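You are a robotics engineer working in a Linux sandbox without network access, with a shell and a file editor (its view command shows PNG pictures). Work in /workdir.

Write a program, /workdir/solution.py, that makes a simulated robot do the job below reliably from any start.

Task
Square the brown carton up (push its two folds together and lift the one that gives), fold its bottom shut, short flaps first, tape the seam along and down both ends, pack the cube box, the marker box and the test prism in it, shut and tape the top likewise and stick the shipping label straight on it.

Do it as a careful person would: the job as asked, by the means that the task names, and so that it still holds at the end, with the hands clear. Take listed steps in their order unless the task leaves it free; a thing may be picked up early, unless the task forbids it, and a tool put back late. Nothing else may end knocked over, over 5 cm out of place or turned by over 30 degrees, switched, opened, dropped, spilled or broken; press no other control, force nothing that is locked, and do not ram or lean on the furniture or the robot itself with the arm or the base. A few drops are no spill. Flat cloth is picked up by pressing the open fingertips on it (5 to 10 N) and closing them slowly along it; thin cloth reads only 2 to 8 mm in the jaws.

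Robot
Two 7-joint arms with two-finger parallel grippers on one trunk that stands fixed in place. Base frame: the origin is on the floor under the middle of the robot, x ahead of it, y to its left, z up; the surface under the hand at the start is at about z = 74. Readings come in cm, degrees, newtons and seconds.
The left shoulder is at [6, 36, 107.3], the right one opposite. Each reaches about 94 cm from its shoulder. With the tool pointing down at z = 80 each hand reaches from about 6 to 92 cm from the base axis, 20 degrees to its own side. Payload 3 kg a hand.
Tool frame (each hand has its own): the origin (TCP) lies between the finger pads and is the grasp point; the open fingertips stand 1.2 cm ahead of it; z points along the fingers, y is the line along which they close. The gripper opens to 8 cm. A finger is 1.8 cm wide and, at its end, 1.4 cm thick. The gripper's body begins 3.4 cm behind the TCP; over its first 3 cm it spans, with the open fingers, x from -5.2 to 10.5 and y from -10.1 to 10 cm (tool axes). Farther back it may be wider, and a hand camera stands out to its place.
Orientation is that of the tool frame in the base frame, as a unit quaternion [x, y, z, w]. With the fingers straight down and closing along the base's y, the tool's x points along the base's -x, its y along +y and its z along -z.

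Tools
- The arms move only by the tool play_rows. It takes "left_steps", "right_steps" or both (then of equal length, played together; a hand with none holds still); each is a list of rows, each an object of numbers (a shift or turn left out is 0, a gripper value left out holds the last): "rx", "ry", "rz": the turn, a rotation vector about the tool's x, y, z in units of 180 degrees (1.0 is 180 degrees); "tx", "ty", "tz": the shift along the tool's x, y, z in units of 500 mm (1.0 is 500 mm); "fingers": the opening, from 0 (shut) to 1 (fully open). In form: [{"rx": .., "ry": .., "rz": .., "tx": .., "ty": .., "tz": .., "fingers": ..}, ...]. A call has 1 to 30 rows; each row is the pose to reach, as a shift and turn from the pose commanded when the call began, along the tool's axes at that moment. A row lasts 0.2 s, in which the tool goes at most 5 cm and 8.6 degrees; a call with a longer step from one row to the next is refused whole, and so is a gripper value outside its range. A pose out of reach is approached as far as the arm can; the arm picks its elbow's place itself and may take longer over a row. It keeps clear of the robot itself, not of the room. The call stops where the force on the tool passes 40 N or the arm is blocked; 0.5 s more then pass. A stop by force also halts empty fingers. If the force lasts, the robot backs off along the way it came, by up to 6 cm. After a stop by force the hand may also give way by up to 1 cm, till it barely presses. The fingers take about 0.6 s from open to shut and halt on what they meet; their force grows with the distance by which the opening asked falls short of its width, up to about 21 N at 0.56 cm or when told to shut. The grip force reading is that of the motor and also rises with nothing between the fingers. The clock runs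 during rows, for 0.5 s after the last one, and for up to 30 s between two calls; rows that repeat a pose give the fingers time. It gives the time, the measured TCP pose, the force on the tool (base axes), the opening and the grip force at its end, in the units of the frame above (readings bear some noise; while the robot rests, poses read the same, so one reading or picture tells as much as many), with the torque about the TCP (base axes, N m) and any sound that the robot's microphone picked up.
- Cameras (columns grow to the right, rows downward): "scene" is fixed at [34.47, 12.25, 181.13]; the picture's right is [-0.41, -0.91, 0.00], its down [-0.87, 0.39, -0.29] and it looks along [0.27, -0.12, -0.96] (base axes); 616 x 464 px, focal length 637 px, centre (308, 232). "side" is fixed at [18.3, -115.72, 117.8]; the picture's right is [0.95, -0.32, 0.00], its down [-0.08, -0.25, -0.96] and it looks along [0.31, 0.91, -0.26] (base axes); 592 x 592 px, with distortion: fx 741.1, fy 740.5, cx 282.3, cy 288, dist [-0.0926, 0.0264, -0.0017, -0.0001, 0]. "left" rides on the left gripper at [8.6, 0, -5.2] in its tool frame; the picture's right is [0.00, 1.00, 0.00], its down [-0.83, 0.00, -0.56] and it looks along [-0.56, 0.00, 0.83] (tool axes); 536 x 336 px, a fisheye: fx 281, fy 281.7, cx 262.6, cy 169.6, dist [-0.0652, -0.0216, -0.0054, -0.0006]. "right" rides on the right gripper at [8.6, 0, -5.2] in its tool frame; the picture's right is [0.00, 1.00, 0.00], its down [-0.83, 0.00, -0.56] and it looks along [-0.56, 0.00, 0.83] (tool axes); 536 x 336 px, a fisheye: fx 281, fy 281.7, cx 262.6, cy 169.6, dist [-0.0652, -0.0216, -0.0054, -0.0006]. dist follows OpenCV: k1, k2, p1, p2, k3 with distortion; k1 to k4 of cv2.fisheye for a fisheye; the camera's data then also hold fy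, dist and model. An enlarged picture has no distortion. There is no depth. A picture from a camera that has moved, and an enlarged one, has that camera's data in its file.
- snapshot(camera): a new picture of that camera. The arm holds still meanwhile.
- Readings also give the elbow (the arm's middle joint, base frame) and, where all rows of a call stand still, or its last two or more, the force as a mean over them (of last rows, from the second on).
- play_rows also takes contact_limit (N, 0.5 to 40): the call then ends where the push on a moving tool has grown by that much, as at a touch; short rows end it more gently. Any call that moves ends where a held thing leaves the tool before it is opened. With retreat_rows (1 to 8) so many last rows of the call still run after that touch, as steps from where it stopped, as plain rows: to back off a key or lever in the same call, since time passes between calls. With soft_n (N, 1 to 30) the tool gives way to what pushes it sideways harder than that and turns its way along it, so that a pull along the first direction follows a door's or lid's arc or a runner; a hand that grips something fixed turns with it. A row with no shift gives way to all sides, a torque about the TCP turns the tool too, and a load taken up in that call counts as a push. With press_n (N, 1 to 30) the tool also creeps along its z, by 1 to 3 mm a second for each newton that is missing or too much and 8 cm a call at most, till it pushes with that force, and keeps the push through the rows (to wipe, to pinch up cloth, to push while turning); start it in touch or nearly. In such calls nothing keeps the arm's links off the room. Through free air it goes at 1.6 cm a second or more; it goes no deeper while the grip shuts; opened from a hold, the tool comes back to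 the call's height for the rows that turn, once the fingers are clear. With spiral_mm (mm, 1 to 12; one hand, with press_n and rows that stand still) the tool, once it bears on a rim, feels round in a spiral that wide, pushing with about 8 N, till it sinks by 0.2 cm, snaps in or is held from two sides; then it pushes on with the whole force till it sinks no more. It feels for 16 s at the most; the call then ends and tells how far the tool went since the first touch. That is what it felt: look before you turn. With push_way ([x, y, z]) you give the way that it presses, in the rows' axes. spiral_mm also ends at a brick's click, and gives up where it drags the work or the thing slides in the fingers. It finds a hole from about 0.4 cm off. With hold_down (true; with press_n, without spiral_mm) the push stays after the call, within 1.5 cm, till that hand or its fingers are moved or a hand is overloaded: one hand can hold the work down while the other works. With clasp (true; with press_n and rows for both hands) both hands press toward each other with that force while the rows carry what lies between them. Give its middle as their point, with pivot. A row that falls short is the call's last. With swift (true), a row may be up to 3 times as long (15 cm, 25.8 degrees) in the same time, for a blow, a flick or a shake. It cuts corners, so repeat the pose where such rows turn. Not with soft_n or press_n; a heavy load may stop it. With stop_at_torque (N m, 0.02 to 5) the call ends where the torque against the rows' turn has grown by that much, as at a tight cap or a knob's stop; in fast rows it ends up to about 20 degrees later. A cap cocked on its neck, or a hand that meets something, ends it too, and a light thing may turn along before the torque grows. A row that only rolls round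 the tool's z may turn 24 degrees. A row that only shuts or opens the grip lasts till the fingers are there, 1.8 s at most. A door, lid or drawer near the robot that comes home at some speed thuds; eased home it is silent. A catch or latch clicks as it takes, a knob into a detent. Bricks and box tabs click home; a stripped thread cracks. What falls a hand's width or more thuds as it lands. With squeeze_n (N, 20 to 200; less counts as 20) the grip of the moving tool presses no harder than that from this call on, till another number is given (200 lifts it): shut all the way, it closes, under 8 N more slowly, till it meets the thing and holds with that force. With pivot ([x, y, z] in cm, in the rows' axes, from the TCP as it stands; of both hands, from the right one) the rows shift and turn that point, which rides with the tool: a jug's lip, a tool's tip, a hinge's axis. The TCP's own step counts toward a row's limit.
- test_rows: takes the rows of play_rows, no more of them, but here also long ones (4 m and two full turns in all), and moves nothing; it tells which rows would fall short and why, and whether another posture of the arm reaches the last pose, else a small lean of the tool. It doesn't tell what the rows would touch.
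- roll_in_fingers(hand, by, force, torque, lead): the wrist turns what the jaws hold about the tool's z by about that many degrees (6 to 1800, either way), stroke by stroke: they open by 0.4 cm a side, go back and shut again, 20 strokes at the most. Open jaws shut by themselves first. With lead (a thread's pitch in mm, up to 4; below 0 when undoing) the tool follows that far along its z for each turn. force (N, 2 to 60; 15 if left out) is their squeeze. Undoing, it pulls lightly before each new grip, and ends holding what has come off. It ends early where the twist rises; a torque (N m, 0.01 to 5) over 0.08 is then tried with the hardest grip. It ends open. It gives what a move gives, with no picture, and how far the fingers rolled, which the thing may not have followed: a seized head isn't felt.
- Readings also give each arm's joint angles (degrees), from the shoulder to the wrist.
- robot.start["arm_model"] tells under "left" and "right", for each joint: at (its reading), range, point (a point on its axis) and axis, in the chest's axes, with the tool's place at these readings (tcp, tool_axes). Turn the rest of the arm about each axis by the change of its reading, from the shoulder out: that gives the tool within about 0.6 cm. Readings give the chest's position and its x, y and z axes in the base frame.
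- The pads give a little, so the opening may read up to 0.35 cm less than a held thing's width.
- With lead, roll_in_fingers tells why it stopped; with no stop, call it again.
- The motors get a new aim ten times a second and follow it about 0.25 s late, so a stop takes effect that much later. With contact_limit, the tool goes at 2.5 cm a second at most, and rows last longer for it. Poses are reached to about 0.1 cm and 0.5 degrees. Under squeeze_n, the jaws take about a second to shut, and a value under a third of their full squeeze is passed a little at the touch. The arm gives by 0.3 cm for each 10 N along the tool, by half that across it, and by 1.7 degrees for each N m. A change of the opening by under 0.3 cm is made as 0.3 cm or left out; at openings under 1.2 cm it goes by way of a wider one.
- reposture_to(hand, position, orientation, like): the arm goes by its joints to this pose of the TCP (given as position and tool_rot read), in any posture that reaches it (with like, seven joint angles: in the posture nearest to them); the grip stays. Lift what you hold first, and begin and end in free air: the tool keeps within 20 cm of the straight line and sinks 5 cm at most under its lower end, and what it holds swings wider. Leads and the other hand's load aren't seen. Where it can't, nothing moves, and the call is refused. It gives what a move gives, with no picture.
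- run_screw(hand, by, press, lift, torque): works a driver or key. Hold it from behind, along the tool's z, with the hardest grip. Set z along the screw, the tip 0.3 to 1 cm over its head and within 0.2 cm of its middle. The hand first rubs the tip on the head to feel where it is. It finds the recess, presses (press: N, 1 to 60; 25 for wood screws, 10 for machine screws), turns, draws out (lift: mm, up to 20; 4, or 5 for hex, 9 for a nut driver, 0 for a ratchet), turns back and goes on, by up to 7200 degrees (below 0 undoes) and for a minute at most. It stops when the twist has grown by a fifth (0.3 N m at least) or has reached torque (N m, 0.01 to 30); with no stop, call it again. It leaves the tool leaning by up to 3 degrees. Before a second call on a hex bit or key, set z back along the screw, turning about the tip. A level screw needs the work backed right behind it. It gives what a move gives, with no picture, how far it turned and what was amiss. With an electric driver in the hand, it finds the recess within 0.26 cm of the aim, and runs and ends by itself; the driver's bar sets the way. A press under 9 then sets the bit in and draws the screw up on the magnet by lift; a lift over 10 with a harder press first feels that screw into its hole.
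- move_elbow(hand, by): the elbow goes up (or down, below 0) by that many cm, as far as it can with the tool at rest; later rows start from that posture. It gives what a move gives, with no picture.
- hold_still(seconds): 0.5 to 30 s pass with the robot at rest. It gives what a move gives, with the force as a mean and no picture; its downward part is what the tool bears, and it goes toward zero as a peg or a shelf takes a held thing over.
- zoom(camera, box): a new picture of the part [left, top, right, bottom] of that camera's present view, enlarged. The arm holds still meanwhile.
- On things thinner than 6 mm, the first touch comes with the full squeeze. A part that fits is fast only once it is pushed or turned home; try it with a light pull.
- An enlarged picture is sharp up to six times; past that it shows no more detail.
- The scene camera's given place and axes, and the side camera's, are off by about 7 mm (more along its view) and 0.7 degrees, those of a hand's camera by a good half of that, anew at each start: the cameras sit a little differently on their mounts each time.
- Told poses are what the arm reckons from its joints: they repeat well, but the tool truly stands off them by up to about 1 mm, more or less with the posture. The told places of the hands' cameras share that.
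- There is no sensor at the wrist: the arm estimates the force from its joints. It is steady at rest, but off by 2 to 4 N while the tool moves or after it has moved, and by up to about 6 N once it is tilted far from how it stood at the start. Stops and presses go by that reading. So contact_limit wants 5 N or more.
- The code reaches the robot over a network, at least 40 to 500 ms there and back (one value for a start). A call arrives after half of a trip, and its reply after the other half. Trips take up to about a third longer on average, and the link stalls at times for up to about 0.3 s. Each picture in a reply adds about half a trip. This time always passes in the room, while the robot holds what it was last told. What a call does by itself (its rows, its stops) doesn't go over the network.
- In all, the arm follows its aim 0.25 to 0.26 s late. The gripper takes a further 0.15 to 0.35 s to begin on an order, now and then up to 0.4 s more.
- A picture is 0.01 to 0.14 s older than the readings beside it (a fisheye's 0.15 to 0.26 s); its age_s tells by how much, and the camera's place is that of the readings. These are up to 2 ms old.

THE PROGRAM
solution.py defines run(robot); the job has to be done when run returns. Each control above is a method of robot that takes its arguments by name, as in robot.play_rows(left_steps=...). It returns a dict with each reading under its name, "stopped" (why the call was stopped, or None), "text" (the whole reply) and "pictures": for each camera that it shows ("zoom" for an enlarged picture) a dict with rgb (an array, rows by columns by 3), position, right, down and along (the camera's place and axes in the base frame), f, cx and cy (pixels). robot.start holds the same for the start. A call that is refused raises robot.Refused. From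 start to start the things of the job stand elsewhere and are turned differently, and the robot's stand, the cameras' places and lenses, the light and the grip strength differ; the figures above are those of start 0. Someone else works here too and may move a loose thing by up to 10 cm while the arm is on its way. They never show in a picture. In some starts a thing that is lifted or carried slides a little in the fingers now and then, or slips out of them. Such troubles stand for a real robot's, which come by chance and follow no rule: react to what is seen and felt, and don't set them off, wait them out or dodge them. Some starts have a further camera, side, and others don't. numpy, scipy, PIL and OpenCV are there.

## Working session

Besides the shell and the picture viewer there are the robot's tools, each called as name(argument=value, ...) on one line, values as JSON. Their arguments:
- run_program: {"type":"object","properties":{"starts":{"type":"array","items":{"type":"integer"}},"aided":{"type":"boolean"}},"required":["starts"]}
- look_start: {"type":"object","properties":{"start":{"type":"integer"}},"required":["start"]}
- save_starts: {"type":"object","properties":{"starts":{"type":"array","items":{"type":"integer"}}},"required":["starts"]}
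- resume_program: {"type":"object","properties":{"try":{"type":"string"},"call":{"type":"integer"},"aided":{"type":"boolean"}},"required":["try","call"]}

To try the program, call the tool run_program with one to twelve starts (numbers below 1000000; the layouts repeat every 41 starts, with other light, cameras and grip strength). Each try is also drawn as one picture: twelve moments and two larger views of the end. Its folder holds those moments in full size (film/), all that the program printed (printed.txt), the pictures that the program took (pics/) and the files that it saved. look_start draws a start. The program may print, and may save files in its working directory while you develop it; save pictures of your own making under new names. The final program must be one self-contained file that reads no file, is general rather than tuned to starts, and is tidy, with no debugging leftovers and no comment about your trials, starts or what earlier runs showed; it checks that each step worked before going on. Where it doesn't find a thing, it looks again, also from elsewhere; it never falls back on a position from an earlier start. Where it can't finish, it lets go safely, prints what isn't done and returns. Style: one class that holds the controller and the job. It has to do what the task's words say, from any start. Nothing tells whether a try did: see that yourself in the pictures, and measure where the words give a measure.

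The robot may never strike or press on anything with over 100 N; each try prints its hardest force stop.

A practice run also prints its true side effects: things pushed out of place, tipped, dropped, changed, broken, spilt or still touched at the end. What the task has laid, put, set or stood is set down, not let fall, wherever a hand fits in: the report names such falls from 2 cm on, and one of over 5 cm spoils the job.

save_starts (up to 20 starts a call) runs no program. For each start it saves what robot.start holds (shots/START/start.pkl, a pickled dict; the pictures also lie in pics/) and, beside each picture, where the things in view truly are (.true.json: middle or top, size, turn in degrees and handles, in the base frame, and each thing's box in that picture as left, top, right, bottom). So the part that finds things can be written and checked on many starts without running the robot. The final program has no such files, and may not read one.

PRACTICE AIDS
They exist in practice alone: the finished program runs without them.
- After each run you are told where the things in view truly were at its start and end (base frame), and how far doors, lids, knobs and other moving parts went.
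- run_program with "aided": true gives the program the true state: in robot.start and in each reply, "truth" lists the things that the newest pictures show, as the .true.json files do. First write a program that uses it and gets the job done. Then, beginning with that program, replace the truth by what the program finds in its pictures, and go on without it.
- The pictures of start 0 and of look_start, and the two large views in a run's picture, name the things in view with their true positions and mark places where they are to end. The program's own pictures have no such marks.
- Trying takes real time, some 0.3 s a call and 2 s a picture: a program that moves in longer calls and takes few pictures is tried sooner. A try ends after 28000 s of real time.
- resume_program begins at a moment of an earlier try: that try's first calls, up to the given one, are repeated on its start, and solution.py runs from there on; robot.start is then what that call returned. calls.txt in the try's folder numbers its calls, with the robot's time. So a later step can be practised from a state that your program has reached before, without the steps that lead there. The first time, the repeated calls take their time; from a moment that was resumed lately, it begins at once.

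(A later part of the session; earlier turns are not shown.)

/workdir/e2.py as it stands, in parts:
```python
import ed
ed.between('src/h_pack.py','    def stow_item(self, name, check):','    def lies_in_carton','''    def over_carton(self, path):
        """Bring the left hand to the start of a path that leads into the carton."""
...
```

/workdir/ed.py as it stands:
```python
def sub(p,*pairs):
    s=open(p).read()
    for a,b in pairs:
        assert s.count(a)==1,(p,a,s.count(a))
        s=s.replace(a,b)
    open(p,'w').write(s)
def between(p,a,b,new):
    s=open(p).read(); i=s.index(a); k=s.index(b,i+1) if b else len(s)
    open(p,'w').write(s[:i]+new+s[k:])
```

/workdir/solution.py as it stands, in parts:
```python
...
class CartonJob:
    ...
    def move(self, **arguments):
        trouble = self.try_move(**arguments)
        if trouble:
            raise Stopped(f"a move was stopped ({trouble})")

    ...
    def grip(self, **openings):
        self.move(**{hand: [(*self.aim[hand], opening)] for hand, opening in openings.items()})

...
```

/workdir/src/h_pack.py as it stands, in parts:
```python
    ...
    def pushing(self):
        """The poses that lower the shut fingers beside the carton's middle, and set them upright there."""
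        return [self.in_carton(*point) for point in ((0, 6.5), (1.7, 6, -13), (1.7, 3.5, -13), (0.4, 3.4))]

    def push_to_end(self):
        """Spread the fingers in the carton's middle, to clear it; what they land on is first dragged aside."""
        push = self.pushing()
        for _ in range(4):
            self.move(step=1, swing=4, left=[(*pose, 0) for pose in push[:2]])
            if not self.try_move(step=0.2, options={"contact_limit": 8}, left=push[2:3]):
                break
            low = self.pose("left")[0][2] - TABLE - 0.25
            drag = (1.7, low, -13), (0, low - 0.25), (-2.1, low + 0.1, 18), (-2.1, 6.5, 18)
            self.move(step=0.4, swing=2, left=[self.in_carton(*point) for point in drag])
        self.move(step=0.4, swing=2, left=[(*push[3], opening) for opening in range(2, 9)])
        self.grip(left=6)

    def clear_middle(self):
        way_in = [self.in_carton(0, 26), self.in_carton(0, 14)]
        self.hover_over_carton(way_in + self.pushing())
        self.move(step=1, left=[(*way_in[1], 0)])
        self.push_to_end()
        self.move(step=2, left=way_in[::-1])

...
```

```bash
cd /workdir && cat mk; grep -n "^30[0-9]\|^31[0-2]" runs/093_start128/log.txt | cut -c1-260 | head -20; echo; grep -h -i "contact\|touch" runs/08[01]_*/log.txt | cut -c1-200 | head -30
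```

```text
#!/usr/bin/env python
"""./mk [first=STAGE] [last=STAGE] [from=RUNDIR:STAGE] [quiet] [final] [extra.py]"""
import sys,glob,base64,pickle,types
o=dict(a.split('=') if '=' in a else (a,1) for a in sys.argv[1:])
src=''.join(open(f).read() for f in sorted(glob.glob('/workdir/src/*.py')))
if 'final' not in o:
    st=None
    if 'from' in o:
        d,s=o['from'].split(':'); d=glob.glob(f'/workdir/runs/{d}*')[0]; S=pickle.load(open(f'{d}/state_{s}.pkl','rb'))
        for c in S['camera'].values(): c.rgb=c.rgb*0
        import zlib
        st=base64.b64encode(zlib.compress(pickle.dumps(S))).decode(); print('resume',d.split('/')[-1],'call',S['ncall'])
    src+=open('/workdir/aid.py').read().replace('base64.b64decode(STATE)','__import__("zlib").decompress(base64.b64decode(STATE))')
    src+=f'\nFIRST,LAST,STATE,LOUD,LOUDPLAN,HOVER={o.get("first")!r},{o.get("last")!r},{st!r},{"quiet" not in o},{"plans" in o},{"hover" in o}\n'
    for k in o:
        if k.endswith('.py'): src+=open('/workdir/'+k).read()
compile(src,'solution.py','exec'); open('/workdir/solution.py','w').write(src)
383:300 play t704 l[ 53.6 -13.8  79.1] F[ 1.9 -0.8 -0.4] g5.33 q[ 71  65 -46  76  67  80  80] r[ 40.4 -36.  115. ] F[0.8 0.  1.1] g2.50 q[ 14 -44 -14 146  -3  72 -54]
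384:301 play t706 l[ 53.6 -13.9  77.6] F[2.7 1.1 0.1] g5.33 q[ 71  66 -45  76  68  79  80] r[ 40.4 -36.  115. ] F[0.8 0.  1.1] g2.50 q[ 14 -44 -14 146  -3  72 -54]
385:302 play t708 l[ 53.6 -13.9  77.7] F[2.2 0.8 0.1] g6.32 q[ 71  66 -45  76  68  79  80] r[ 40.4 -36.  115. ] F[0.8 0.  1.1] g2.50 q[ 14 -44 -14 146  -3  72 -54]
386:303 play t710 l[ 55.7 -14.4  80.5] F[ 0.9  0.5 -0.1] g6.32 q[ 79  60 -48  88  74  62  69] r[ 40.4 -36.  115. ] F[1.  0.2 0.8] g2.50 q[ 14 -44 -14 146  -3  72 -54]
387:304 play t713 l[ 57.3 -14.7  80. ] F[1.  0.8 0.8] g0.00 q[ 81  60 -47  92  83  48  58] r[ 40.4 -36.  115. ] F[0.9 0.2 0.7] g2.50 q[ 14 -44 -14 146  -3  72 -54]
388:305 play t716 l[ 57.7 -14.8  78.3] F[-0.7 -0.  -0.5] g0.00 q[ 80  62 -46  90  85  47  57] r[ 40.3 -36.  115.1] F[1.  0.3 0.7] g2.50 q[ 14 -44 -14 146  -3  72 -54] !None ['the left wrist leant on something, up to 34 N']
390:306 play t721 l[ 56.1 -14.4  77.4] F[ 1.1 -0.7  2.5] g7.98 q[ 77  63 -46  86  76  60  68] r[ 40.4 -36.  115. ] F[ 0.9 -0.1  0.5] g2.50 q[ 14 -44 -14 146  -3  72 -54] !None ['the left wrist leant on something, up to 34 N']
392:307 play t723 l[ 56.1 -14.5  77.5] F[0.8 0.1 1.1] g5.98 q[ 77  64 -46  85  75  60  68] r[ 40.4 -36.  115. ] F[ 0.9 -0.1  0.5] g2.50 q[ 14 -44 -14 146  -3  72 -54]
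393:308 play t726 l[ 55.7 -14.5 100. ] F[ 2.  -0.3  0.7] g5.98 q[ 84  45 -60  87  61  74  79] r[ 40.4 -36.  115. ] F[0.7 0.2 0.2] g2.50 q[ 14 -44 -14 146  -3  72 -54]
394:309 repo t730 l[ 40.3  10.  115. ] F[0.2 0.  0.5] g5.98 q[ 28 -28   7 137   7  64 -27] r[ 40.4 -36.  115. ] F[ 1.   0.1 -0.4] g2.50 q[ 14 -44 -14 146  -3  72 -54]
395:310 hold t731 l[ 40.3  10.  115. ] F[ 0.1 -0.2  0.3] g5.98 q[ 28 -28   7 137   7  64 -27] r[ 40.4 -36.  115. ] F[ 0.9  0.1 -0.3] g2.50 q[ 14 -44 -14 146  -3  72 -54]
```

```bash
cd /workdir && python - <<'E'
import glob,re
for f in sorted(glob.glob('runs/08[01]_*/log.txt')+glob.glob('runs/091*/log.txt')+glob.glob('runs/093*/log.txt')):
    L=open(f).read().split('\n')
    out=[]
    on=False
    for i,l in enumerate(L):
        m=re.match(r'(\d+) play t\d+ l\[\s*(\S+)\s+(\S+)\s+(\S+?)\s*\] F\[.*?\] g(\S+)',l)
        if m and float(m[5])<0.1 and float(m[4])<79.6:
            out.append((m[1],m[4],l.split(' !')[1][:70] if ' !' in l else ''))
    print(f[5:18],out[:8])
E
```

```text
080_start10/l [('253', '77.5', ''), ('269', '78.7', '')]
080_start14/l [('276', '77.5', '')]
080_start15/l [('243', '77.6', '')]
080_start17/l [('277', '77.5', '')]
080_start18/l [('257', '77.5', '')]
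080_start19/l [('253', '77.5', '')]
080_start3/lo [('260', '77.6', '')]
080_start42/l [('266', '79.2', ''), ('267', '78.2', ''), ('268', '79.1', ''), ('288', '77.8', "None ['the left wrist leant on something, up to 13 N']")]
080_start46/l [('287', '77.6', ''), ('304', '76.6', '')]
080_start7/lo [('283', '79.3', ''), ('284', '78.2', ''), ('285', '79.2', ''), ('307', '79.2', ''), ('308', '78.2', ''), ('309', '78.2', 'stopped in row 11 (left hand): the force on the tool passed its limit '), ('310', '78.2', ''), ('321', '79.2', '')]
080_start73/l []
080_start9/lo [('269', '77.5', '')]
081_start41/l [('298', '77.6', ''), ('329', '76.6', ''), ('344', '78.6', '')]
081_start45/l [('271', '77.6', '')]
081_start57/l [('249', '77.6', ''), ('266', '76.5', '')]
081_start61/l [('256', '77.6', '')]
081_start62/l [('251', '77.5', '')]
081_start64/l [('264', '77.5', '')]
081_start66/l [('264', '77.5', '')]
081_start67/l [('257', '77.5', '')]
081_start68/l [('269', '79.1', ''), ('270', '78.2', ''), ('271', '79.2', ''), ('291', '77.5', '')]
081_start69/l [('241', '79.1', ''), ('242', '78.3', ''), ('243', '79.2', ''), ('277', '77.5', '')]
081_start70/l [('258', '77.5', ''), ('276', '76.6', '')]
081_start72/l [('257', '77.5', '')]
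091_start12/l [('29', '79.', '')]
091_start14/l []
093_start10/l [('307', '79.3', 'stopped in row 7 (left hand): the force on the tool changed by as much'), ('310', '79.2', 'stopped in row 8 (left hand): the force on the tool changed by as much'), ('313', '79.2', 'stopped in row 8 (left hand): the force on the tool changed by as much'), ('316', '79.2', 'stopped in row 8 (left hand): the force on the tool changed by as much'), ('329', '78.7', '')]
093_start128/ [('305', '78.3', "None ['the left wrist leant on something, up to 34 N']")]
093_start140/ [('284', '77.5', '')]
093_start17/l [('306', '79.3', 'stopped in row 7 (left hand): the force on the tool changed by as much'), ('309', '79.3', 'stopped in row 7 (left hand): the force on the tool changed by as much'), ('312', '79.2', 'stopped in row 6 (left hand): the force on the tool changed by as much'), ('315', '79.', 'stopped in row 9 (left hand): the force on the tool changed by as much')]
093_start4/lo [('325', '79.5', 'stopped in row 6 (left hand): the force on the tool changed by as much'), ('328', '79.3', 'stopped in row 8 (left hand): the force on the tool changed by as much'), ('331', '77.5', '')]
093_start9/lo [('309', '79.3', 'stopped in row 6 (left hand): the force on the tool changed by as much'), ('312', '79.3', 'stopped in row 7 (left hand): the force on the tool changed by as much'), ('315', '79.3', 'stopped in row 7 (left hand): the force on the tool changed by as much'), ('318', '79.3', 'stopped in row 7 (left hand): the force on the tool changed by as much')]
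```

```bash
cd /workdir && cat src/f_fold.py && grep -n "def turn_seam_to" -A28 src/g_tape.py
```

```text
    # ------------------------------------------------------------ folding flaps

    def hinge(self):
        """The middle between the folds of the upper long flaps."""
        return self.carton.at + Z * hinge_height(self.lower)

    def work_on_flaps(self, action, wanted, flaps, trouble):
        """Do an action till the pictures show these upper flaps near the angles wanted."""
        for _ in range(3):
            before = self.carton.flaps
            wanted = [wanted[i] if i in flaps else before[i] for i in range(4)]
            self.attempt(action)
            now = self.look_at_upright(self.lower, wanted, before).flaps
            if all(now[i] / wanted[i] > 1 - 14 / abs(wanted[i]) for i in flaps):
                return
        raise RuntimeError(trouble)

    def at_long_flaps(self, path, leans):
        """Bring a hand to each long flap, with the leans that suit the arms best; gives their paths."""
        choices = [{"left": path(2, left), "right": path(0, right)} for left, right in leans]
        return choices[self.prepare(*choices)]

    def splay(self):
        """Bend both long flaps outward, so that the hands can get at the short ones and into the carton."""
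        carton, hinge = self.carton, self.hinge()

        def path(flap, leans):
            side = carton.v * (flap - 1)

            def pose(angle, reach=6.5, inset=0.0):
                lean = np.interp(angle, (10, 60), leans)
                axes = frame(leaning(side, lean), x=side)
                inset += (FLAP - reach) * sin(max(lean - angle, 0))
                tip = hinge + side * (WIDTH / 2 + reach * sin(angle) - inset) + Z * reach * cos(angle)
                return tip - axes @ (0.9, 0, TIP), axes, 0

            start = pose(0, inset=1.3)
            return [shifted(start, -7 * start[1][:, 2]), start, *(pose(a) for a in np.linspace(0, 90, 13)),
                    *(pose(a, 6.5 + (90 - a) / 25) for a in np.linspace(80, 20, 6)), shifted(pose(20), 8 * Z)]

        paths = self.at_long_flaps(path, (((0, 0), (20, 0)), ((0, -15), (20, 0))))
        self.move(step=1.5, **stretch(paths, 0, 2))
        self.move(step=1, **stretch(paths, 2, 15))
        self.move(step=1.5, **stretch(paths, 15, None))
        self.note_carton(carton, upright_shape(90, self.lower, (-50, 0, -50, 0)))

    def spread_long_flaps(self):
        self.work_on_flaps(self.splay, (-47, 0, -47, 0), (0, 2), "the long flaps do not stay out of the way")

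    def fold_short_flap(self, end):
        """Take the flap at that end (1 or -1) down by its edge; then pinch it to its wall, so that it stays level."""
        carton = self.carton
        inward, axes = -end * carton.u, frame(-Z, x=-carton.v)
        hinge = self.hinge() - CARD * Z - inward * LENGTH / 2 + carton.v * 2

        def pose(angle, reach, offset, opening=0.0, press=0.15):
            way, face = inward * sin(angle) + Z * cos(angle), Z * sin(angle) - inward * cos(angle)
            touch = hinge + way * reach + face * CARD
            return touch + inward * (offset - opening / 2) + Z * (TIP - press), axes, opening

        def by_edge(angle):
            if angle > 90:
                return pose(angle, SHORT_FLAP - 2, 1.4)
            return pose(angle, SHORT_FLAP, -0.6, press=np.interp(angle, (25, 60), (0.35, 0.15)))

        def by_face(angle):
            if angle < 90:
                return pose(angle, 5.8, -1.4, 6.5)
            return pose(angle, 4.4, 0, np.interp(angle, (132, 150, 153), (6.5, 2.8, 2.4)))

        above = [shifted(by_edge(0), 7 * Z), shifted(by_edge(0), 1.5 * Z)]
        first = [by_edge(a) for a in (*range(0, 121, 6), *range(110, 50, -10))] + [shifted(by_edge(60), 1.5 * Z)]
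        second = [by_face(a) for a in (*range(50, 131, 5), *range(132, 154, 3))]
        back = second[-9::-2] + [shifted(second[0], 10 * Z)]
        if carton.flaps[2 - end] < 45:
            self.prepare({"right": above + first + second + back})
            self.move(step=2, right=above)
            self.move(step=0.4, right=first[:1])
            self.move(step=0.9, right=first[1:] + [shifted(first[-1], Z)])
        else:
            self.prepare({"right": back[::-1] + back})
        self.move(step=2, right=[shifted(second[0], 3 * Z)])
        self.move(step=0.9, right=second)
        self.wait(8)
        self.grip(right=6.5)
        self.move(step=1.5, right=back)

    def fold_short_flaps(self):
        for end in (1, -1):
            self.work_on_flaps(lambda: self.fold_short_flap(end), SHUT, [2 - end], "a short flap does not stay down")

    def sweep_long_flaps(self):
        """Sweep both long flaps in at once; slowly where they meet the corners of the short ones."""
        carton, hinge = self.carton, self.hinge()

        def path(flap, leans):
            side, splayed = carton.v * (flap - 1), min(carton.flaps[flap], -5)

            def pose(angle, off=0.0):
                lean = np.interp(angle, (-45, -10, 0, 20, 45), (leans[0], 0, 2.5, 0.65 * leans[1], leans[1]))
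                axes = frame(leaning(side, lean), x=side)
                way, face = Z * cos(angle) - side * sin(angle), side * cos(angle) + Z * sin(angle)
                root = hinge + side * (WIDTH / 2 + off) + face * CARD - way * np.interp(angle, (-47, -20), (0, 0.15))
                if angle <= 0:
                    return root + way * FLAP + axes @ (0.9, 0, 1.5 - TIP), axes, 0
                edge = 0.9 * np.clip(axes[:, 0] @ face * 8, -1, 1)
                return root + way * np.interp(angle, (20, 60), (6.5, 4.7)) + axes @ (edge, 0, -TIP), axes, 0

            angles = np.linspace(splayed, 0, 10).tolist() + [*range(5, 86, 5), 92]
            return [shifted(pose(splayed, 1.5), 8 * Z), pose(splayed, 1.5), *map(pose, angles),
                    *map(pose, (60, 45, 30)), shifted(pose(30), 8 * Z + 5 * side)]

        paths = self.at_long_flaps(path, (((0, 30), (0, 35)), ((0, 15), (0, 45)), ((-10, 5), (0, 50))))
        self.move(step=2, **stretch(paths, 0, 2))
        self.move(step=1, rest=0, **stretch(paths, 2, 15))
        self.move(step=0.13, rest=0, **stretch(paths, 15, 21))
        self.move(step=1, **stretch(paths, 21, -4))
        self.wait(10)
        self.move(step=1.5, **stretch(paths, -4, None))

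    def fold_long_flaps(self):
        """Fold the long flaps in; if the short ones are in their way, fold those again first."""
        for least in (43, 43, 40, 36):
            before = self.carton.flaps
            self.attempt(self.sweep_long_flaps)
            flaps = self.look_at_upright(self.lower, FOLDED, before, (-10, 85, -10, 85)).flaps
            if min(flaps[::2]) > least:
                return
            if -35 < max(flaps[::2]) < 15:
                self.spread_long_flaps()
                self.fold_short_flaps()
        raise RuntimeError("the long flaps do not fold in")

    def swivel(self, yaw):
        """Turn the standing carton on the spot, between the open fingers of both hands at its end walls."""
        carton, hinge = self.carton, self.hinge()

        def path(end):
            def pose(turned, off):
                out = end * turn(Z, turned)[:, 0]
                axes = frame(leaning(out, 22), x=out)
                return hinge - 2 * Z + out * (LENGTH / 2 + CARD + off) - axes @ (-0.9, 0, TIP), axes, 8

            return [shifted(pose(carton.yaw, 4), 9 * Z), pose(carton.yaw, 1.5),
                    *(pose(a, -0.15) for a in np.linspace(carton.yaw, yaw, 9)),
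                    pose(yaw, 1.5), shifted(pose(yaw, 4), 9 * Z)]

        paths = {"left": path(-1), "right": path(1)}
        self.prepare(paths)
        self.move(step=2, **stretch(paths, 0, 2))
        self.move(step=0.6, **stretch(paths, 2, -1))
        self.note_carton(place(*carton.at[:2], yaw), carton.shape)
        self.move(step=2, **stretch(paths, -1, None))
332:    def turn_seam_to(self, yaw):
333-        for _ in range(3):
334-            if abs(yaw - self.carton.yaw) < 4:
335-                return
336-            self.attempt(self.swivel, yaw)
337-            self.look_at_upright(self.lower, self.carton.flaps)
338-
339-    def face_gun_arm(self):
340-        """Turn the seam across the right arm's reach, which is the only way that the arm can follow it."""
341-        self.turn_seam_to(heading(self.carton.at - self.arm["right"].point[1]) - 96)
342-
343-    def bare_stretches(self):
344-        """How many spots along the seam and down its ends look like the bare card beside them."""
345-        carton, top, bare = self.carton, self.hinge() + CARD * Z, 0
346-        for hand, end in zip(HANDS, (-1, 1)):
347-            out = end * carton.u
348-            self.prepare(*({hand: [(top + 13 * side + 17 * Z, frame(leaning(side, 5), x=side))]}
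349-                           for side in (turn(Z, by) @ out for by in (0, -15, 15))))
350-            self.grip(**{hand: 8})
351-            view = self.picture(hand)
352-            spots = [top + out * along for along in np.arange(0, 10.5, 2)]
353-            spots += [top + out * (LENGTH / 2 + CARD) - Z * down for down in (1.3, 3.3)]
354-            pixels = project(view, np.array([[spot + carton.v * v for v in (-0.8, 0, 0.8, -6, -5, 5, 6)]
355-                                             for spot in spots]))
356-            red, blue, light = (np.median(tone[:, 3:], axis=1) - np.median(tone[:, :3], axis=1)
357-                                for tone in (sample(tone, pixels) for tone in view.tones))
358-            bare += np.sum(np.hypot(red - blue, light) < 0.08)
359-        return bare
360-
```

```bash
cd /workdir && cat src/e_square.py
```

```text
    # ------------------------------------------------------------ making room

    def footprint_gap(self, spot, low, high, boxes):
        """Least gap between a rectangle about a place on the table and the boxes."""
        grid = np.stack(np.meshgrid(np.linspace(low[0], high[0], 14), np.linspace(low[1], high[1], 10), [1.0]), -1)
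        points = spot.at + grid.reshape(-1, 3) @ spot.axes.T
        return min(distance_to(points, box).min() for box in boxes)

    def choose_station(self):
        """Where the carton is folded, taped and packed: in easy reach, clear of all else."""
        boxes = self.boxes("carton")

        def cost(spot):
            x, y, _ = spot.at
            crowd = 16.5 - min(distance_to(spot.at + Z, box) for box in boxes)
            home = 16 - min(distance_to(spot.at + Z, box) for box in gun_boxes(self.gun_home))
            behind = 23 - (self.leaflet.at - spot.at) @ self.leaflet.u if self.leaflet else 0
            edge = self.near_edge + 14 - x
            reach = (x - 54) ** 2 / 60 + ((x - 54) / 7) ** 4 + (y + 13 - 0.75 * max(x - 54, 0)) ** 2 / 30
            return sum(max(lack, 0) ** 2 for lack in (crowd, home, behind / 2, edge / 2)) + reach

        rows = self.near_edge + np.arange(10.5, 32, 1.5)
        self.station = min((place(x, y, STATION_YAW) for x in rows for y in range(-19, -4, 2)), key=cost)

    def squaring_cost(self, flat, boxes):
        """How much the things about it are in the way of squaring the carton up at that place."""
        hands = [self.backstop(flat, 3), shifted(self.backstop(flat, 25), -1.5 * flat.u),
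                 shifted(self.cradle(flat, 2), 2.7 * flat.u), self.cradle(flat, 25)]
        wall = flat.at + np.array([(-11.5 - h, v, h) for h in (3, 7.5) for v in np.linspace(-13, 13, 9)]) @ flat.axes.T
        gaps = (hand_gap(hands, boxes) - 1.2, self.footprint_gap(flat, (-11, -13.2), (27, 13.2), boxes) - 0.5,
                min(distance_to(wall, box).min() for box in boxes) - 1)
        overhang = self.near_edge - 3 - min((flat.at + flat.axes @ (u, -13, 0))[0] for u in (-11, 27))
        return sum(min(gap, 0) ** 2 for gap in gaps) + max(overhang, 0) ** 2 / 10 + max(abs(flat.yaw + 82) - 24, 0) / 5

    def best_flat_place(self, boxes):
        """The place for the flat carton that costs least, with the way to it, and that cost."""
        now = self.carton
        middle = now.at + 8 * now.u

        def between(goal, share):
            yaw = now.yaw + (goal.yaw - now.yaw) * share
            return place(*(middle + (goal.at + 8 * goal.u - middle) * share - 8 * turn(Z, yaw)[:, 0])[:2], yaw)

        def cost(goal):
            return (self.squaring_cost(goal, boxes) + 0.15 + np.linalg.norm(goal.at + 8 * goal.u - middle) / 60
                    + abs(goal.yaw - now.yaw) / 200)

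        goals = [place(x, y, yaw) for x in self.near_edge + np.arange(12, 32, 3) for y in range(-22, 1, 3)
                 for yaw in range(-100, -55, 10)]
        ranked = sorted(((cost(goal), i) for i, goal in enumerate(goals)))[:25]
        options = [(self.squaring_cost(now, boxes), [])]
        for value, i in ranked:
            way = [between(goals[i], share) for share in np.linspace(0, 1, 7)[1:]]
            swept = min(self.footprint_gap(spot, (-11, -13.2), (27, 13.2), boxes) for spot in way)
            options.append((value + max(-swept, 0) ** 2, way))
        return min(options, key=lambda option: option[0])

    def make_room(self):
        """Slide the tape gun aside, and the flat carton to a free place if the work needs that."""
        self.bring_gun_to(self.gun_place())
        self.choose_station()
        self.look_at_lying(2)
        for _ in range(3):
            way = self.best_flat_place(self.boxes("carton"))[1]
            if not way:
                return
            self.attempt(self.drag_flat, way)
            self.look_at_lying(2)
            if self.squaring_cost(self.carton, self.boxes("carton")) < 0.8:
                return

    def drag_flat(self, way):
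        """Press both hands on the flat carton and take it along the way."""
        def path(along, across, camera):
            steps = [(self.carton, 12), (self.carton, 2), *((flat, 0.3) for flat in [self.carton, *way])]
            return [(flat.at + flat.axes @ (along, across, height + TIP), frame(-Z, x=flat.axes @ camera), 4)
                    for flat, height in steps]

        choices = [{"left": path(along, across, left), "right": path(21, across, right)}
                   for along, across in ((-5, 0), (-5, -9), (-5, 9))
                   for left, right in ((-Y, -Y), (-X, -Y), (-Y, X), (-X, X))]
        choices.sort(key=lambda paths: -min(1.0, hand_gap(sum(paths.values(), []), self.boxes("carton"))))
        paths = self.first_in_reach(choices)
        self.prepare(paths)
        self.move(**stretch(paths, 1, 2))
        self.move(step=0.5, **stretch(paths, 2, 3))
        self.move(step=1.2, swing=4, **stretch(paths, 3, None))
        self.withdraw(left=10 * Z, right=10 * Z)
        self.note_carton(way[-1], lying_shape(2))

    # ------------------------------------------------------------ squaring up

    @staticmethod
    def backstop(flat, lean):
        """The left fingertips on the table against the fold that stays down."""
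        axes = frame(leaning(-flat.u, lean), x=-flat.u)
        return flat.at - flat.u * LENGTH / 2 + Z * (0.25 + 1.8 * sin(lean)) + axes @ (0.9, 0, -TIP), axes, 5

    @staticmethod
    def cradle(flat, opening):
        """The outer right finger at the fold that lifts; from half way up, the inner one bears on the top wall."""
        axes = frame(leaning(flat.u, np.interp(opening, (45, 75), (22, 6.2))), y=-flat.u)
        push = np.interp(opening, (14, 45, 80, 95), (1.5, 0.15, 0.15, 0))
        press = np.interp(opening, (62, 78, 86, 105), (0, 0.6, 0.6, 0.15))
        tip = flat.at + flat.u * (LENGTH / 2 + WIDTH * cos(opening) - push) + Z * (0.1 + WIDTH * sin(opening) - press)
        return tip + axes @ (0, 2, -TIP), axes, 4

    def square_up(self):
        """Open the carton, and take it past square for long enough that it stays square."""
        for _ in range(5):
            if self.carton.opening > 84:
                return
            self.attempt(self.open_walls)
            self.note_carton(self.carton, lying_shape(90) + lying_shape(60))
            self.look_at_lying(88, 55, 20)
        if self.carton.opening < 78:
            raise RuntimeError("the carton does not stay square")

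    def open_walls(self):
        flat = self.carton
        start = 2 if flat.opening < 5 else flat.opening
        first = np.linspace(start, 88, 28)
        beside = shifted(self.cradle(flat, start),
                         flat.u * np.interp(start, (14, 45), (2.7, 1.4)) + Z * 0.6 * (start > 62))
        right = [shifted(beside, 12 * Z), shifted(beside, 2 * Z), beside,
                 *(self.cradle(flat, a) for a in (start, *first))]
        past = [self.cradle(flat, a) for a in np.linspace(88, 133, 16)]
        stop = [shifted(self.backstop(flat, np.interp(a, (14, 50), (3, 25))),
                        -flat.u * np.interp(a, (78, 88), (0, 0.5)))
                for a in (start, *first)]
        outside = shifted(stop[0], -0.6 * flat.u)
        left = [shifted(outside, 12 * Z - 3 * flat.u), shifted(outside, 2 * Z - 0.5 * flat.u), outside] + stop
        away = [shifted(stop[-1], Z - flat.u), shifted(stop[-1], 5 * Z - 3 * flat.u),
                (stop[-1][0] + 22 * Z - 13 * flat.u, self.backstop(flat, 10)[1])]
        self.prepare({"left": left + away, "right": right + right[-1:] * 3 + past})
        self.move(left=left[:2], right=right[:2])
        self.move(step=0.6, left=left[2:3], right=right[2:3])
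        self.move(step=0.4, left=left[3:4], right=right[3:4])
        self.move(step=1, left=left[4:], right=right[4:])
        self.move(step=2, left=away)
        self.move(step=1, right=past)
        self.wait(30)
        self.move(step=1, right=[shifted(self.cradle(flat, a), Z * np.interp(a, (92, 110), (0.55, 0)))
                                 for a in np.linspace(133, 88, 14)])
        self.withdraw(right=7 * Z + flat.u)

    # ------------------------------------------------------------ moving the carton between both hands

    @staticmethod
    def clasp_paths(start, goal, roll, tilts):
        """Both hands' poses to take the carton to the goal between the pads of their outer fingers.

        They press the end walls under the upper edge; to roll the carton toward its y, at the corner toward its -y.
        """
        middle = np.vstack(start.shape[::3]).mean(0)
        hull = np.vstack(start.shape) - middle
        top = np.vstack(start.shape[::3])[:, 2].max() - middle[2]
        lean, spot = (24, vec(0, 1.4 - WIDTH / 2, top - 1.5)) if roll else (17, vec(0, 0, top - 1.6))
        paths, up = {}, 1 if roll else 0
        for hand, out, tilt, camera in zip(HANDS, (-X, X), tilts, (1, -1)):
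            tool = turn(X, tilt) @ frame(leaning(out, lean), x=camera * Y)
            pad = tool @ (0, 4 * np.sign(tool[:, 1] @ out), TIP)

            def pose(share, lift, off):
                axes = turn(Z, start.yaw + wrap(goal.yaw - start.yaw) * share) @ turn(X, -roll * share)
                at = (start.at + start.axes @ middle) * (1 - share) ** 2 + goal.at * share * (2 - share)
                at[2] = TABLE - (hull @ axes.T)[:, 2].min() + lift
                return at + axes @ (spot + out * (LENGTH / 2 + CARD + off) - pad), axes @ tool, 8

            paths[hand] = [shifted(pose(0, 0, 2), 7 * Z), pose(0, 0, 1.5), pose(0, 0, 0.7), pose(0, 0, -SQUEEZE),
                           *(pose(share, up, -SQUEEZE) for share in np.linspace(0, 1, 13)),
                           pose(1, 0, -SQUEEZE), pose(1, 0, 1.2), shifted(pose(1, 0, 2), 7 * Z)]
        return paths

    def clasp(self, goals, shape_then, roll, tilts):
        """Take the carton to whichever of the goals suits the arms best."""
        start = self.carton
        choices = [(goal, self.clasp_paths(start, goal, roll, pair)) for goal in goals for pair in tilts]
        goal, paths = choices[self.prepare(*(paths for _, paths in choices))]
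        self.move(step=2, **stretch(paths, 0, 3))
        before = self.force("left") - self.force("right")
        self.move(step=0.3, rest=3, **stretch(paths, 3, 4))
        if (self.force("left") - self.force("right") - before) @ start.u > -6:
            raise Stopped("the hands did not meet the carton")
        self.move(step=1.2, swing=4, **stretch(paths, 4, -3))
        self.move(step=0.3, **stretch(paths, -3, -2))
        self.move(step=0.6, rest=0, **stretch(paths, -2, -1))
        self.note_carton(place(*goal.at[:2], goal.yaw), shape_then)
        self.move(step=2.5, rest=0, **stretch(paths, -1, None))

    def standing_paths(self, lying, far):
        """Ways for a hand that pinches the upper flap at the end toward -y to stand the carton on its other end."""
        goal, half = self.station, WIDTH / 2 * sin(lying.opening) + CARD
        middle = lying.at + Z * half + lying.u * WIDTH / 2 * cos(lying.opening)
        pinch = vec(WIDTH / 2 * cos(lying.opening), -11.3, half - CARD / 2)
        hull = cuboid((-11.4, -WALL / 2 - FLAP, -half), (11.4, hinge_height(far) - WALL / 2, half))

        def path(dip, camera):
            def pose(share, lift):
                axes = turn(Z, lying.yaw + wrap(goal.yaw - lying.yaw) * share ** 2) @ turn(X, -90 * min(1, share * 1.2))
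                at = middle + (goal.at - middle) * share ** 2
                at[2] = TABLE - (hull @ axes.T)[:, 2].min() + lift
                return at + axes @ pinch, axes @ turn(X, -dip * max(0, 1 - share * 3)) @ frame(Y, x=camera)

            grasp = pose(0, 0)
            before = shifted(grasp, -5 * grasp[1][:, 2])
            return [shifted(before, 4 * Z), before, grasp,
                    *(pose(share, 1.5 * min(1, share * 4)) for share in np.linspace(0, 1, 13)[1:]), pose(1, 0)]

        return [{"right": path(dip, camera)} for dip in (10, 22) for camera in (-X, X)]

    def pinch_and_stand(self, far):
        choices = self.standing_paths(self.carton, far)
        poses = choices[self.prepare(*choices)]["right"]
        self.move(step=2, right=[(*pose, 4.5) for pose in poses[:3]])
        self.grip(right=0)
        if self.opening("right") > 0.05:
            self.move(step=1.5, swing=4, right=poses[3:-1])
            self.move(step=0.4, right=poses[-1:])
            self.note_carton(self.station, upright_shape(90, far, OPEN))
        self.grip(right=3)
        self.withdraw(right=-7 * self.aim["right"][1][:, 2])

    def place_to_stand_up(self, far):
        """The lying carton, turned on the spot just so far that the right hand gets at its end with ease.

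        It isn't shifted, as that would fold it up again.
        """
        carton = self.carton
        spots = [place(*carton.at[:2], yaw, opening=carton.opening)
                 for yaw in (carton.yaw, -55, -40, -25, -10) if yaw == carton.yaw or yaw > carton.yaw + 8]
        return next((spot for spot in spots
                     if min(self.plan(**paths)[0] for paths in self.standing_paths(spot, far)) < 6.5),
                    spots[-1])

    def turn_lying(self, yaw):
        self.attempt(self.clasp, [place(*self.carton.at[:2], yaw)], self.carton.shape, 0, ((0, 0), (0, 25), (-20, 25)))

    def stand_up(self, far):
        """Stand the lying carton at the station, on its end toward +y, whose flaps are as given."""
        for _ in range(7):
            sagged = self.carton.opening < 70
            yaw = min(self.carton.yaw, -60) if sagged else self.place_to_stand_up(far).yaw
            if abs(yaw - self.carton.yaw) > 8:
                self.turn_lying(yaw)
            elif sagged:
                self.square_up()
            else:
                self.attempt(self.pinch_and_stand, far)
                if self.seen(self.look_at_upright, far, OPEN):
                    self.lower = far
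                    return
            self.look_at_lying(88, 60, far=far)
        raise RuntimeError("the carton could not be stood up")

    def turn_over(self):
        """Lay the carton on its side, taped end away from the right hand, and stand it on that end."""
        for _ in range(3):
            x, y, _ = self.station.at
            goals = [place(min(x, max(58, self.near_edge + 13)), min(y, -14), yaw) for yaw in (-35, -50, -68)]
            self.attempt(self.clasp, goals, lying_shape(90, SHUT), 90, ((25, 78),))
            if self.seen(self.look_at_lying, 90, far=SHUT):
                return self.stand_up(SHUT)
            self.look_at_upright(OPEN, SHUT)
        raise RuntimeError("the carton could not be turned over")
```

```bash
cd /workdir && python - <<'E'
from ed import *
s=open('src/h_pack.py').read()
a=s.index('    def push_to_end(self):'); b=s.index('    def clear_middle(self):')
s=s[:a]+'''    def push_to_end(self):
        """Spread the fingers in the carton's middle, to clear it; they stop if they land on something."""
        push = self.pushing()
        self.move(step=1, swing=4, left=[(*pose, 0) for pose in push[:2]])
        self.move(step=0.4, options={"contact_limit": 8}, left=push[2:3])
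        self.move(step=0.4, swing=2, left=[(*push[3], opening) for opening in range(2, 9)])
        self.grip(left=6)

'''+s[b:]
open('src/h_pack.py','w').write(s)
E
python lint.py; OMP_NUM_THREADS=1 timeout 200 python dry.py 4 2>&1 | tail -5; ./mk final; rm -rf old/src_094; cp -r src old/src_094; wc -l solution.py; tail -5 solution.py
```

```text
lint done 2405 lines, longest 120
4 xe 38.66666666666666 st [ 53.67 -13.  ] legs 156 cpu 30 pack:DRAG cube [-2.  3.] 0
2405 solution.py
        print("The carton is packed, taped and labelled.")


def run(robot):
    CartonJob(robot).run()
```

run_program(starts=[127,132,133,138,139,142,143,169,181,156,158,161])

```text
start 127: the program ran to its end; ended at 1330 s after 554 calls; force stops 0; side effects: none; picture: runs/094_start127/film.png
truly, at the start (base frame, cm): brown carton middle [57.4, -10.2, 74.2], turned -95.0 degrees; cube box middle [47.9, 9.3, 75.5], turned -156.0 degrees; brown carton inside top [53.0, -9.8, 82.3], turned -95.0 degrees; marker box middle [66.4, 10.6, 75.7], turned -156.0 degrees; test prism middle [50.7, 27.2, 75.8], turned 147.0 degrees; shipping label middle [72.4, 24.3, 81.5], turned -97.0 degrees; brown carton back wall middle [55.9, -26.1, 75.1], turned to 178.0 degrees (shut 90.0, open 0.0); brown carton back bottom flap middle [46.8, -25.3, 75.1], turned to 0.0 degrees (shut 90.0, open 0.0); brown carton right wall middle [55.7, -29.1, 74.5], turned to 2.0 degrees (shut 90.0, open 0.0); brown carton right bottom flap middle [47.0, -28.3, 74.5], turned to -0.0 degrees (shut 90.0, open 0.0); brown carton back top flap middle [65.0, -27.0, 75.1], turned to 0.0 degrees (shut 90.0, open 0.0); brown carton front bottom flap middle [48.3, -9.3, 74.2], turned to 0.0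 degrees (shut 90.0, open 0.0); brown carton left wall middle [57.7, -7.2, 74.8], turned to 2.0 degrees (shut 90.0, open 0.0); label feeder middle [75.0, 24.0, 77.7], turned -97.0 degrees; red tape gun middle [59.5, -43.4, 76.9], turned -18.0 degrees; brown carton left bottom flap middle [49.0, -6.4, 74.8], turned to 0.0 degrees (shut 90.0, open 0.0)
truly, at the end (base frame, cm): brown carton middle [58.5, -12.8, 79.2], turned -72.0 degrees; cube box middle [49.1, -7.9, 76.2], turned 13.0 degrees; brown carton inside top [50.7, -15.3, 74.8], turned -72.0 degrees; marker box middle [50.4, -15.7, 76.2], turned 8.0 degrees; test prism middle [50.4, -15.4, 79.7], turned 99.0 degrees; shipping label middle [54.5, -14.3, 84.5], turned -163.0 degrees; brown carton right top flap middle [52.8, -22.4, 83.9], turned to 90.1 degrees (shut 90.0, open 0.0); brown carton back top flap middle [46.9, -17.1, 84.3], turned to 89.9 degrees (shut 90.0, open 0.0); brown carton left top flap middle [48.7, -8.8, 83.9], turned to 89.9 degrees (shut 90.0, open 0.0); brown carton left wall middle [47.3, -4.9, 79.2], turned to 88.2 degrees (shut 90.0, open 0.0); brown carton right wall middle [54.2, -26.2, 79.2], turned to 88.2 degrees (shut 90.0, open 0.0); brown carton back wall middle [43.1, -18.3, 79.3], turned to 91.8 degrees (shut 90.0, open 0.0); brown carton front top flap middle [54.6, -14.1, 84.3], turned to 90.2 degrees (shut 90.0, open 0.0); brown carton right bottom flap middle [52.8, -22.4, 74.5], turned to 89.7 degrees (shut 90.0, open 0.0)
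truly, parts that move: brown carton back wall turns from 90 (shut) to 0 (open) degrees: 178 at the start, 45 to 178 on the way, 91.8 at the end; brown carton back bottom flap turns from 90 (shut) to 0 (open) degrees: 0 at the start, -94.7 to 90.3 on the way, 90 at the end; brown carton right wall turns from 90 (shut) to 0 (open) degrees: 2 at the start, 2 to 135 on the way, 88.2 at the end; brown carton right bottom flap turns from 90 (shut) to 0 (open) degrees: -0 at the start, -0 to 150.6 on the way, 89.7 at the end; brown carton back top flap turns from 90 (shut) to 0 (open) degrees: 0 at the start, -88.8 to 90.3 on the way, 89.9 at the end; brown carton front bottom flap turns from 90 (shut) to 0 (open) degrees: 0 at the start, -89.1 to 90.3 on the way, 90 at the end; brown carton left wall turns from 90 (shut) to 0 (open) degrees: 2 at the start, 2 to 135 on the way, 88.2 at the end; brown carton left bottom flap turns from 90 (shut) to 0 (open) degrees: 0 at the start, 0 to 150.5 on the way, 89.7 at the end
The carton is packed, taped and labelled.

start 132: the program ran to its end; ended at 1456 s after 524 calls; force stops 0; side effects: none; picture: runs/094_start132/film.png
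truly, at the start (base frame, cm): brown carton middle [58.7, -5.8, 74.2], turned -72.0 degrees; cube box middle [54.5, 18.8, 75.5], turned -22.0 degrees; brown carton inside top [54.4, -7.2, 82.3], turned -72.0 degrees; marker box middle [70.9, 33.2, 75.7], turned 43.0 degrees; test prism middle [55.0, 33.8, 75.8], turned -29.0 degrees; shipping label middle [70.6, 19.1, 81.5], turned -126.0 degrees; brown carton back wall middle [63.6, -21.0, 75.1], turned to 178.0 degrees (shut 90.0, open 0.0); brown carton right wall middle [64.5, -23.9, 74.5], turned to 2.0 degrees (shut 90.0, open 0.0); brown carton back top flap middle [72.3, -18.2, 75.1], turned to 0.0 degrees (shut 90.0, open 0.0); brown carton back bottom flap middle [54.9, -23.8, 75.1], turned to 0.0 degrees (shut 90.0, open 0.0); brown carton right top flap middle [72.8, -21.2, 74.5], turned to -0.0 degrees (shut 90.0, open 0.0); brown carton right bottom flap middle [56.2, -26.6, 74.5], turned to -0.0 degrees (shut 90.0, open 0.0); red tape gun middle [66.9, -41.3, 76.9], turned -20.0 degrees; brown carton front top flap middle [67.4, -3.0, 74.2], turned to 0.0 degrees (shut 90.0, open 0.0); brown carton left wall middle [57.7, -2.9, 74.8], turned to 2.0 degrees (shut 90.0, open 0.0); brown carton front bottom flap middle [50.0, -8.6, 74.2], turned to 0.0 degrees (shut 90.0, open 0.0)
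truly, at the end (base frame, cm): brown carton middle [58.3, -13.3, 79.3], turned -73.0 degrees; cube box middle [47.5, -8.3, 76.2], turned 19.0 degrees; brown carton inside top [50.5, -15.8, 74.8], turned -73.0 degrees; marker box middle [50.1, -16.0, 76.1], turned 10.0 degrees; test prism middle [50.1, -15.4, 79.6], turned -82.0 degrees; shipping label middle [54.4, -14.8, 84.5], turned -163.0 degrees; brown carton right top flap middle [52.5, -22.8, 83.9], turned to 90.2 degrees (shut 90.0, open 0.0); brown carton back top flap middle [46.7, -17.4, 84.3], turned to 89.9 degrees (shut 90.0, open 0.0); brown carton left top flap middle [48.6, -9.2, 83.9], turned to 89.9 degrees (shut 90.0, open 0.0); brown carton left wall middle [47.2, -5.3, 79.2], turned to 88.2 degrees (shut 90.0, open 0.0); brown carton right wall middle [53.9, -26.7, 79.2], turned to 88.2 degrees (shut 90.0, open 0.0); brown carton back wall middle [42.8, -18.6, 79.2], turned to 91.8 degrees (shut 90.0, open 0.0); brown carton front top flap middle [54.4, -14.5, 84.3], turned to 90.2 degrees (shut 90.0, open 0.0); brown carton right bottom flap middle [52.6, -22.8, 74.6], turned to 89.7 degrees (shut 90.0, open 0.0)
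truly, parts that move: brown carton back wall turns from 90 (shut) to 0 (open) degrees: 178 at the start, 45 to 178 on the way, 91.8 at the end; brown carton right wall turns from 90 (shut) to 0 (open) degrees: 2 at the start, 2 to 135 on the way, 88.2 at the end; brown carton back top flap turns from 90 (shut) to 0 (open) degrees: 0 at the start, -89.4 to 90.3 on the way, 89.9 at the end; brown carton back bottom flap turns from 90 (shut) to 0 (open) degrees: 0 at the start, -94.8 to 90.3 on the way, 89.9 at the end; brown carton right top flap turns from 90 (shut) to 0 (open) degrees: -0 at the start, -2.9 to 150 on the way, 90.2 at the end; brown carton right bottom flap turns from 90 (shut) to 0 (open) degrees: -0 at the start, -0 to 150 on the way, 89.7 at the end; brown carton front top flap turns from 90 (shut) to 0 (open) degrees: 0 at the start, -91.6 to 90.3 on the way, 90.2 at the end; brown carton left wall turns from 90 (shut) to 0 (open) degrees: 2 at the start, 2 to 135 on the way, 88.2 at the end
The carton is packed, taped and labelled.

start 133: the program ran to its end; ended at 1470 s after 588 calls; force stops 0; side effects: none; picture: runs/094_start133/film.png
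truly, at the start (base frame, cm): brown carton middle [66.0, -8.2, 74.2], turned -106.0 degrees; cube box middle [49.8, 18.8, 75.5], turned 70.0 degrees; brown carton inside top [61.7, -7.0, 82.3], turned -106.0 degrees; marker box middle [67.4, 18.0, 75.7], turned 10.0 degrees; test prism middle [65.1, 33.9, 75.8], turned -64.0 degrees; shipping label middle [78.0, 20.0, 81.5], turned -90.0 degrees; brown carton back bottom flap middle [52.8, -21.1, 75.1], turned to 0.0 degrees (shut 90.0, open 0.0); brown carton right bottom flap middle [52.4, -24.1, 74.5], turned to -0.0 degrees (shut 90.0, open 0.0); brown carton back wall middle [61.6, -23.6, 75.1], turned to 178.0 degrees (shut 90.0, open 0.0); brown carton right wall middle [60.8, -26.5, 74.5], turned to 2.0 degrees (shut 90.0, open 0.0); brown carton front bottom flap middle [57.2, -5.7, 74.2], turned to 0.0 degrees (shut 90.0, open 0.0); brown carton left bottom flap middle [58.4, -2.9, 74.8], turned to 0.0 degrees (shut 90.0, open 0.0); brown carton back top flap middle [70.4, -26.1, 75.1], turned to 0.0 degrees (shut 90.0, open 0.0); brown carton right top flap middle [69.2, -28.9, 74.5], turned to -0.0 degrees (shut 90.0, open 0.0); brown carton left wall middle [66.8, -5.3, 74.8], turned to 2.0 degrees (shut 90.0, open 0.0); brown carton front top flap middle [74.7, -10.7, 74.2], turned to 0.0 degrees (shut 90.0, open 0.0)
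truly, at the end (base frame, cm): brown carton middle [62.2, -11.0, 79.3], turned -72.0 degrees; cube box middle [51.7, -6.1, 76.2], turned -161.0 degrees; brown carton inside top [54.5, -13.5, 74.8], turned -72.0 degrees; marker box middle [53.7, -14.0, 76.2], turned -171.0 degrees; test prism middle [54.0, -13.9, 79.8], turned -81.0 degrees; shipping label middle [58.0, -12.4, 84.5], turned -162.0 degrees; brown carton right top flap middle [56.7, -20.6, 83.9], turned to 89.9 degrees (shut 90.0, open 0.0); brown carton back top flap middle [50.7, -15.3, 84.3], turned to 89.9 degrees (shut 90.0, open 0.0); brown carton left top flap middle [52.4, -7.0, 83.9], turned to 89.9 degrees (shut 90.0, open 0.0); brown carton left wall middle [51.0, -3.1, 79.2], turned to 88.2 degrees (shut 90.0, open 0.0); brown carton back wall middle [46.8, -16.6, 79.2], turned to 91.8 degrees (shut 90.0, open 0.0); brown carton right wall middle [58.0, -24.4, 79.2], turned to 88.2 degrees (shut 90.0, open 0.0); brown carton front top flap middle [58.4, -12.2, 84.3], turned to 90.2 degrees (shut 90.0, open 0.0); brown carton right bottom flap middle [56.7, -20.6, 74.6], turned to 89.7 degrees (shut 90.0, open 0.0)
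truly, parts that move: brown carton back bottom flap turns from 90 (shut) to 0 (open) degrees: 0 at the start, -95.2 to 90.3 on the way, 89.9 at the end; brown carton right bottom flap turns from 90 (shut) to 0 (open) degrees: -0 at the start, -0 to 150.3 on the way, 89.7 at the end; brown carton back wall turns from 90 (shut) to 0 (open) degrees: 178 at the start, 45 to 178 on the way, 91.8 at the end; brown carton right wall turns from 90 (shut) to 0 (open) degrees: 2 at the start, 2 to 135 on the way, 88.2 at the end; brown carton front bottom flap turns from 90 (shut) to 0 (open) degrees: 0 at the start, -90.6 to 90.3 on the way, 89.9 at the end; brown carton left bottom flap turns from 90 (shut) to 0 (open) degrees: 0 at the start, 0 to 149.7 on the way, 89.7 at the end; brown carton back top flap turns from 90 (shut) to 0 (open) degrees: 0 at the start, -89.1 to 90.3 on the way, 89.9 at the end; brown carton right top flap turns from 90 (shut) to 0 (open) degrees: -0 at the start, -3.1 to 149.3 on the way, 89.9 at the end
The carton is packed, taped and labelled.

start 138: the program ran to its end; ended at 1257 s after 504 calls; force stops 0; side effects: none; picture: runs/094_start138/film.png
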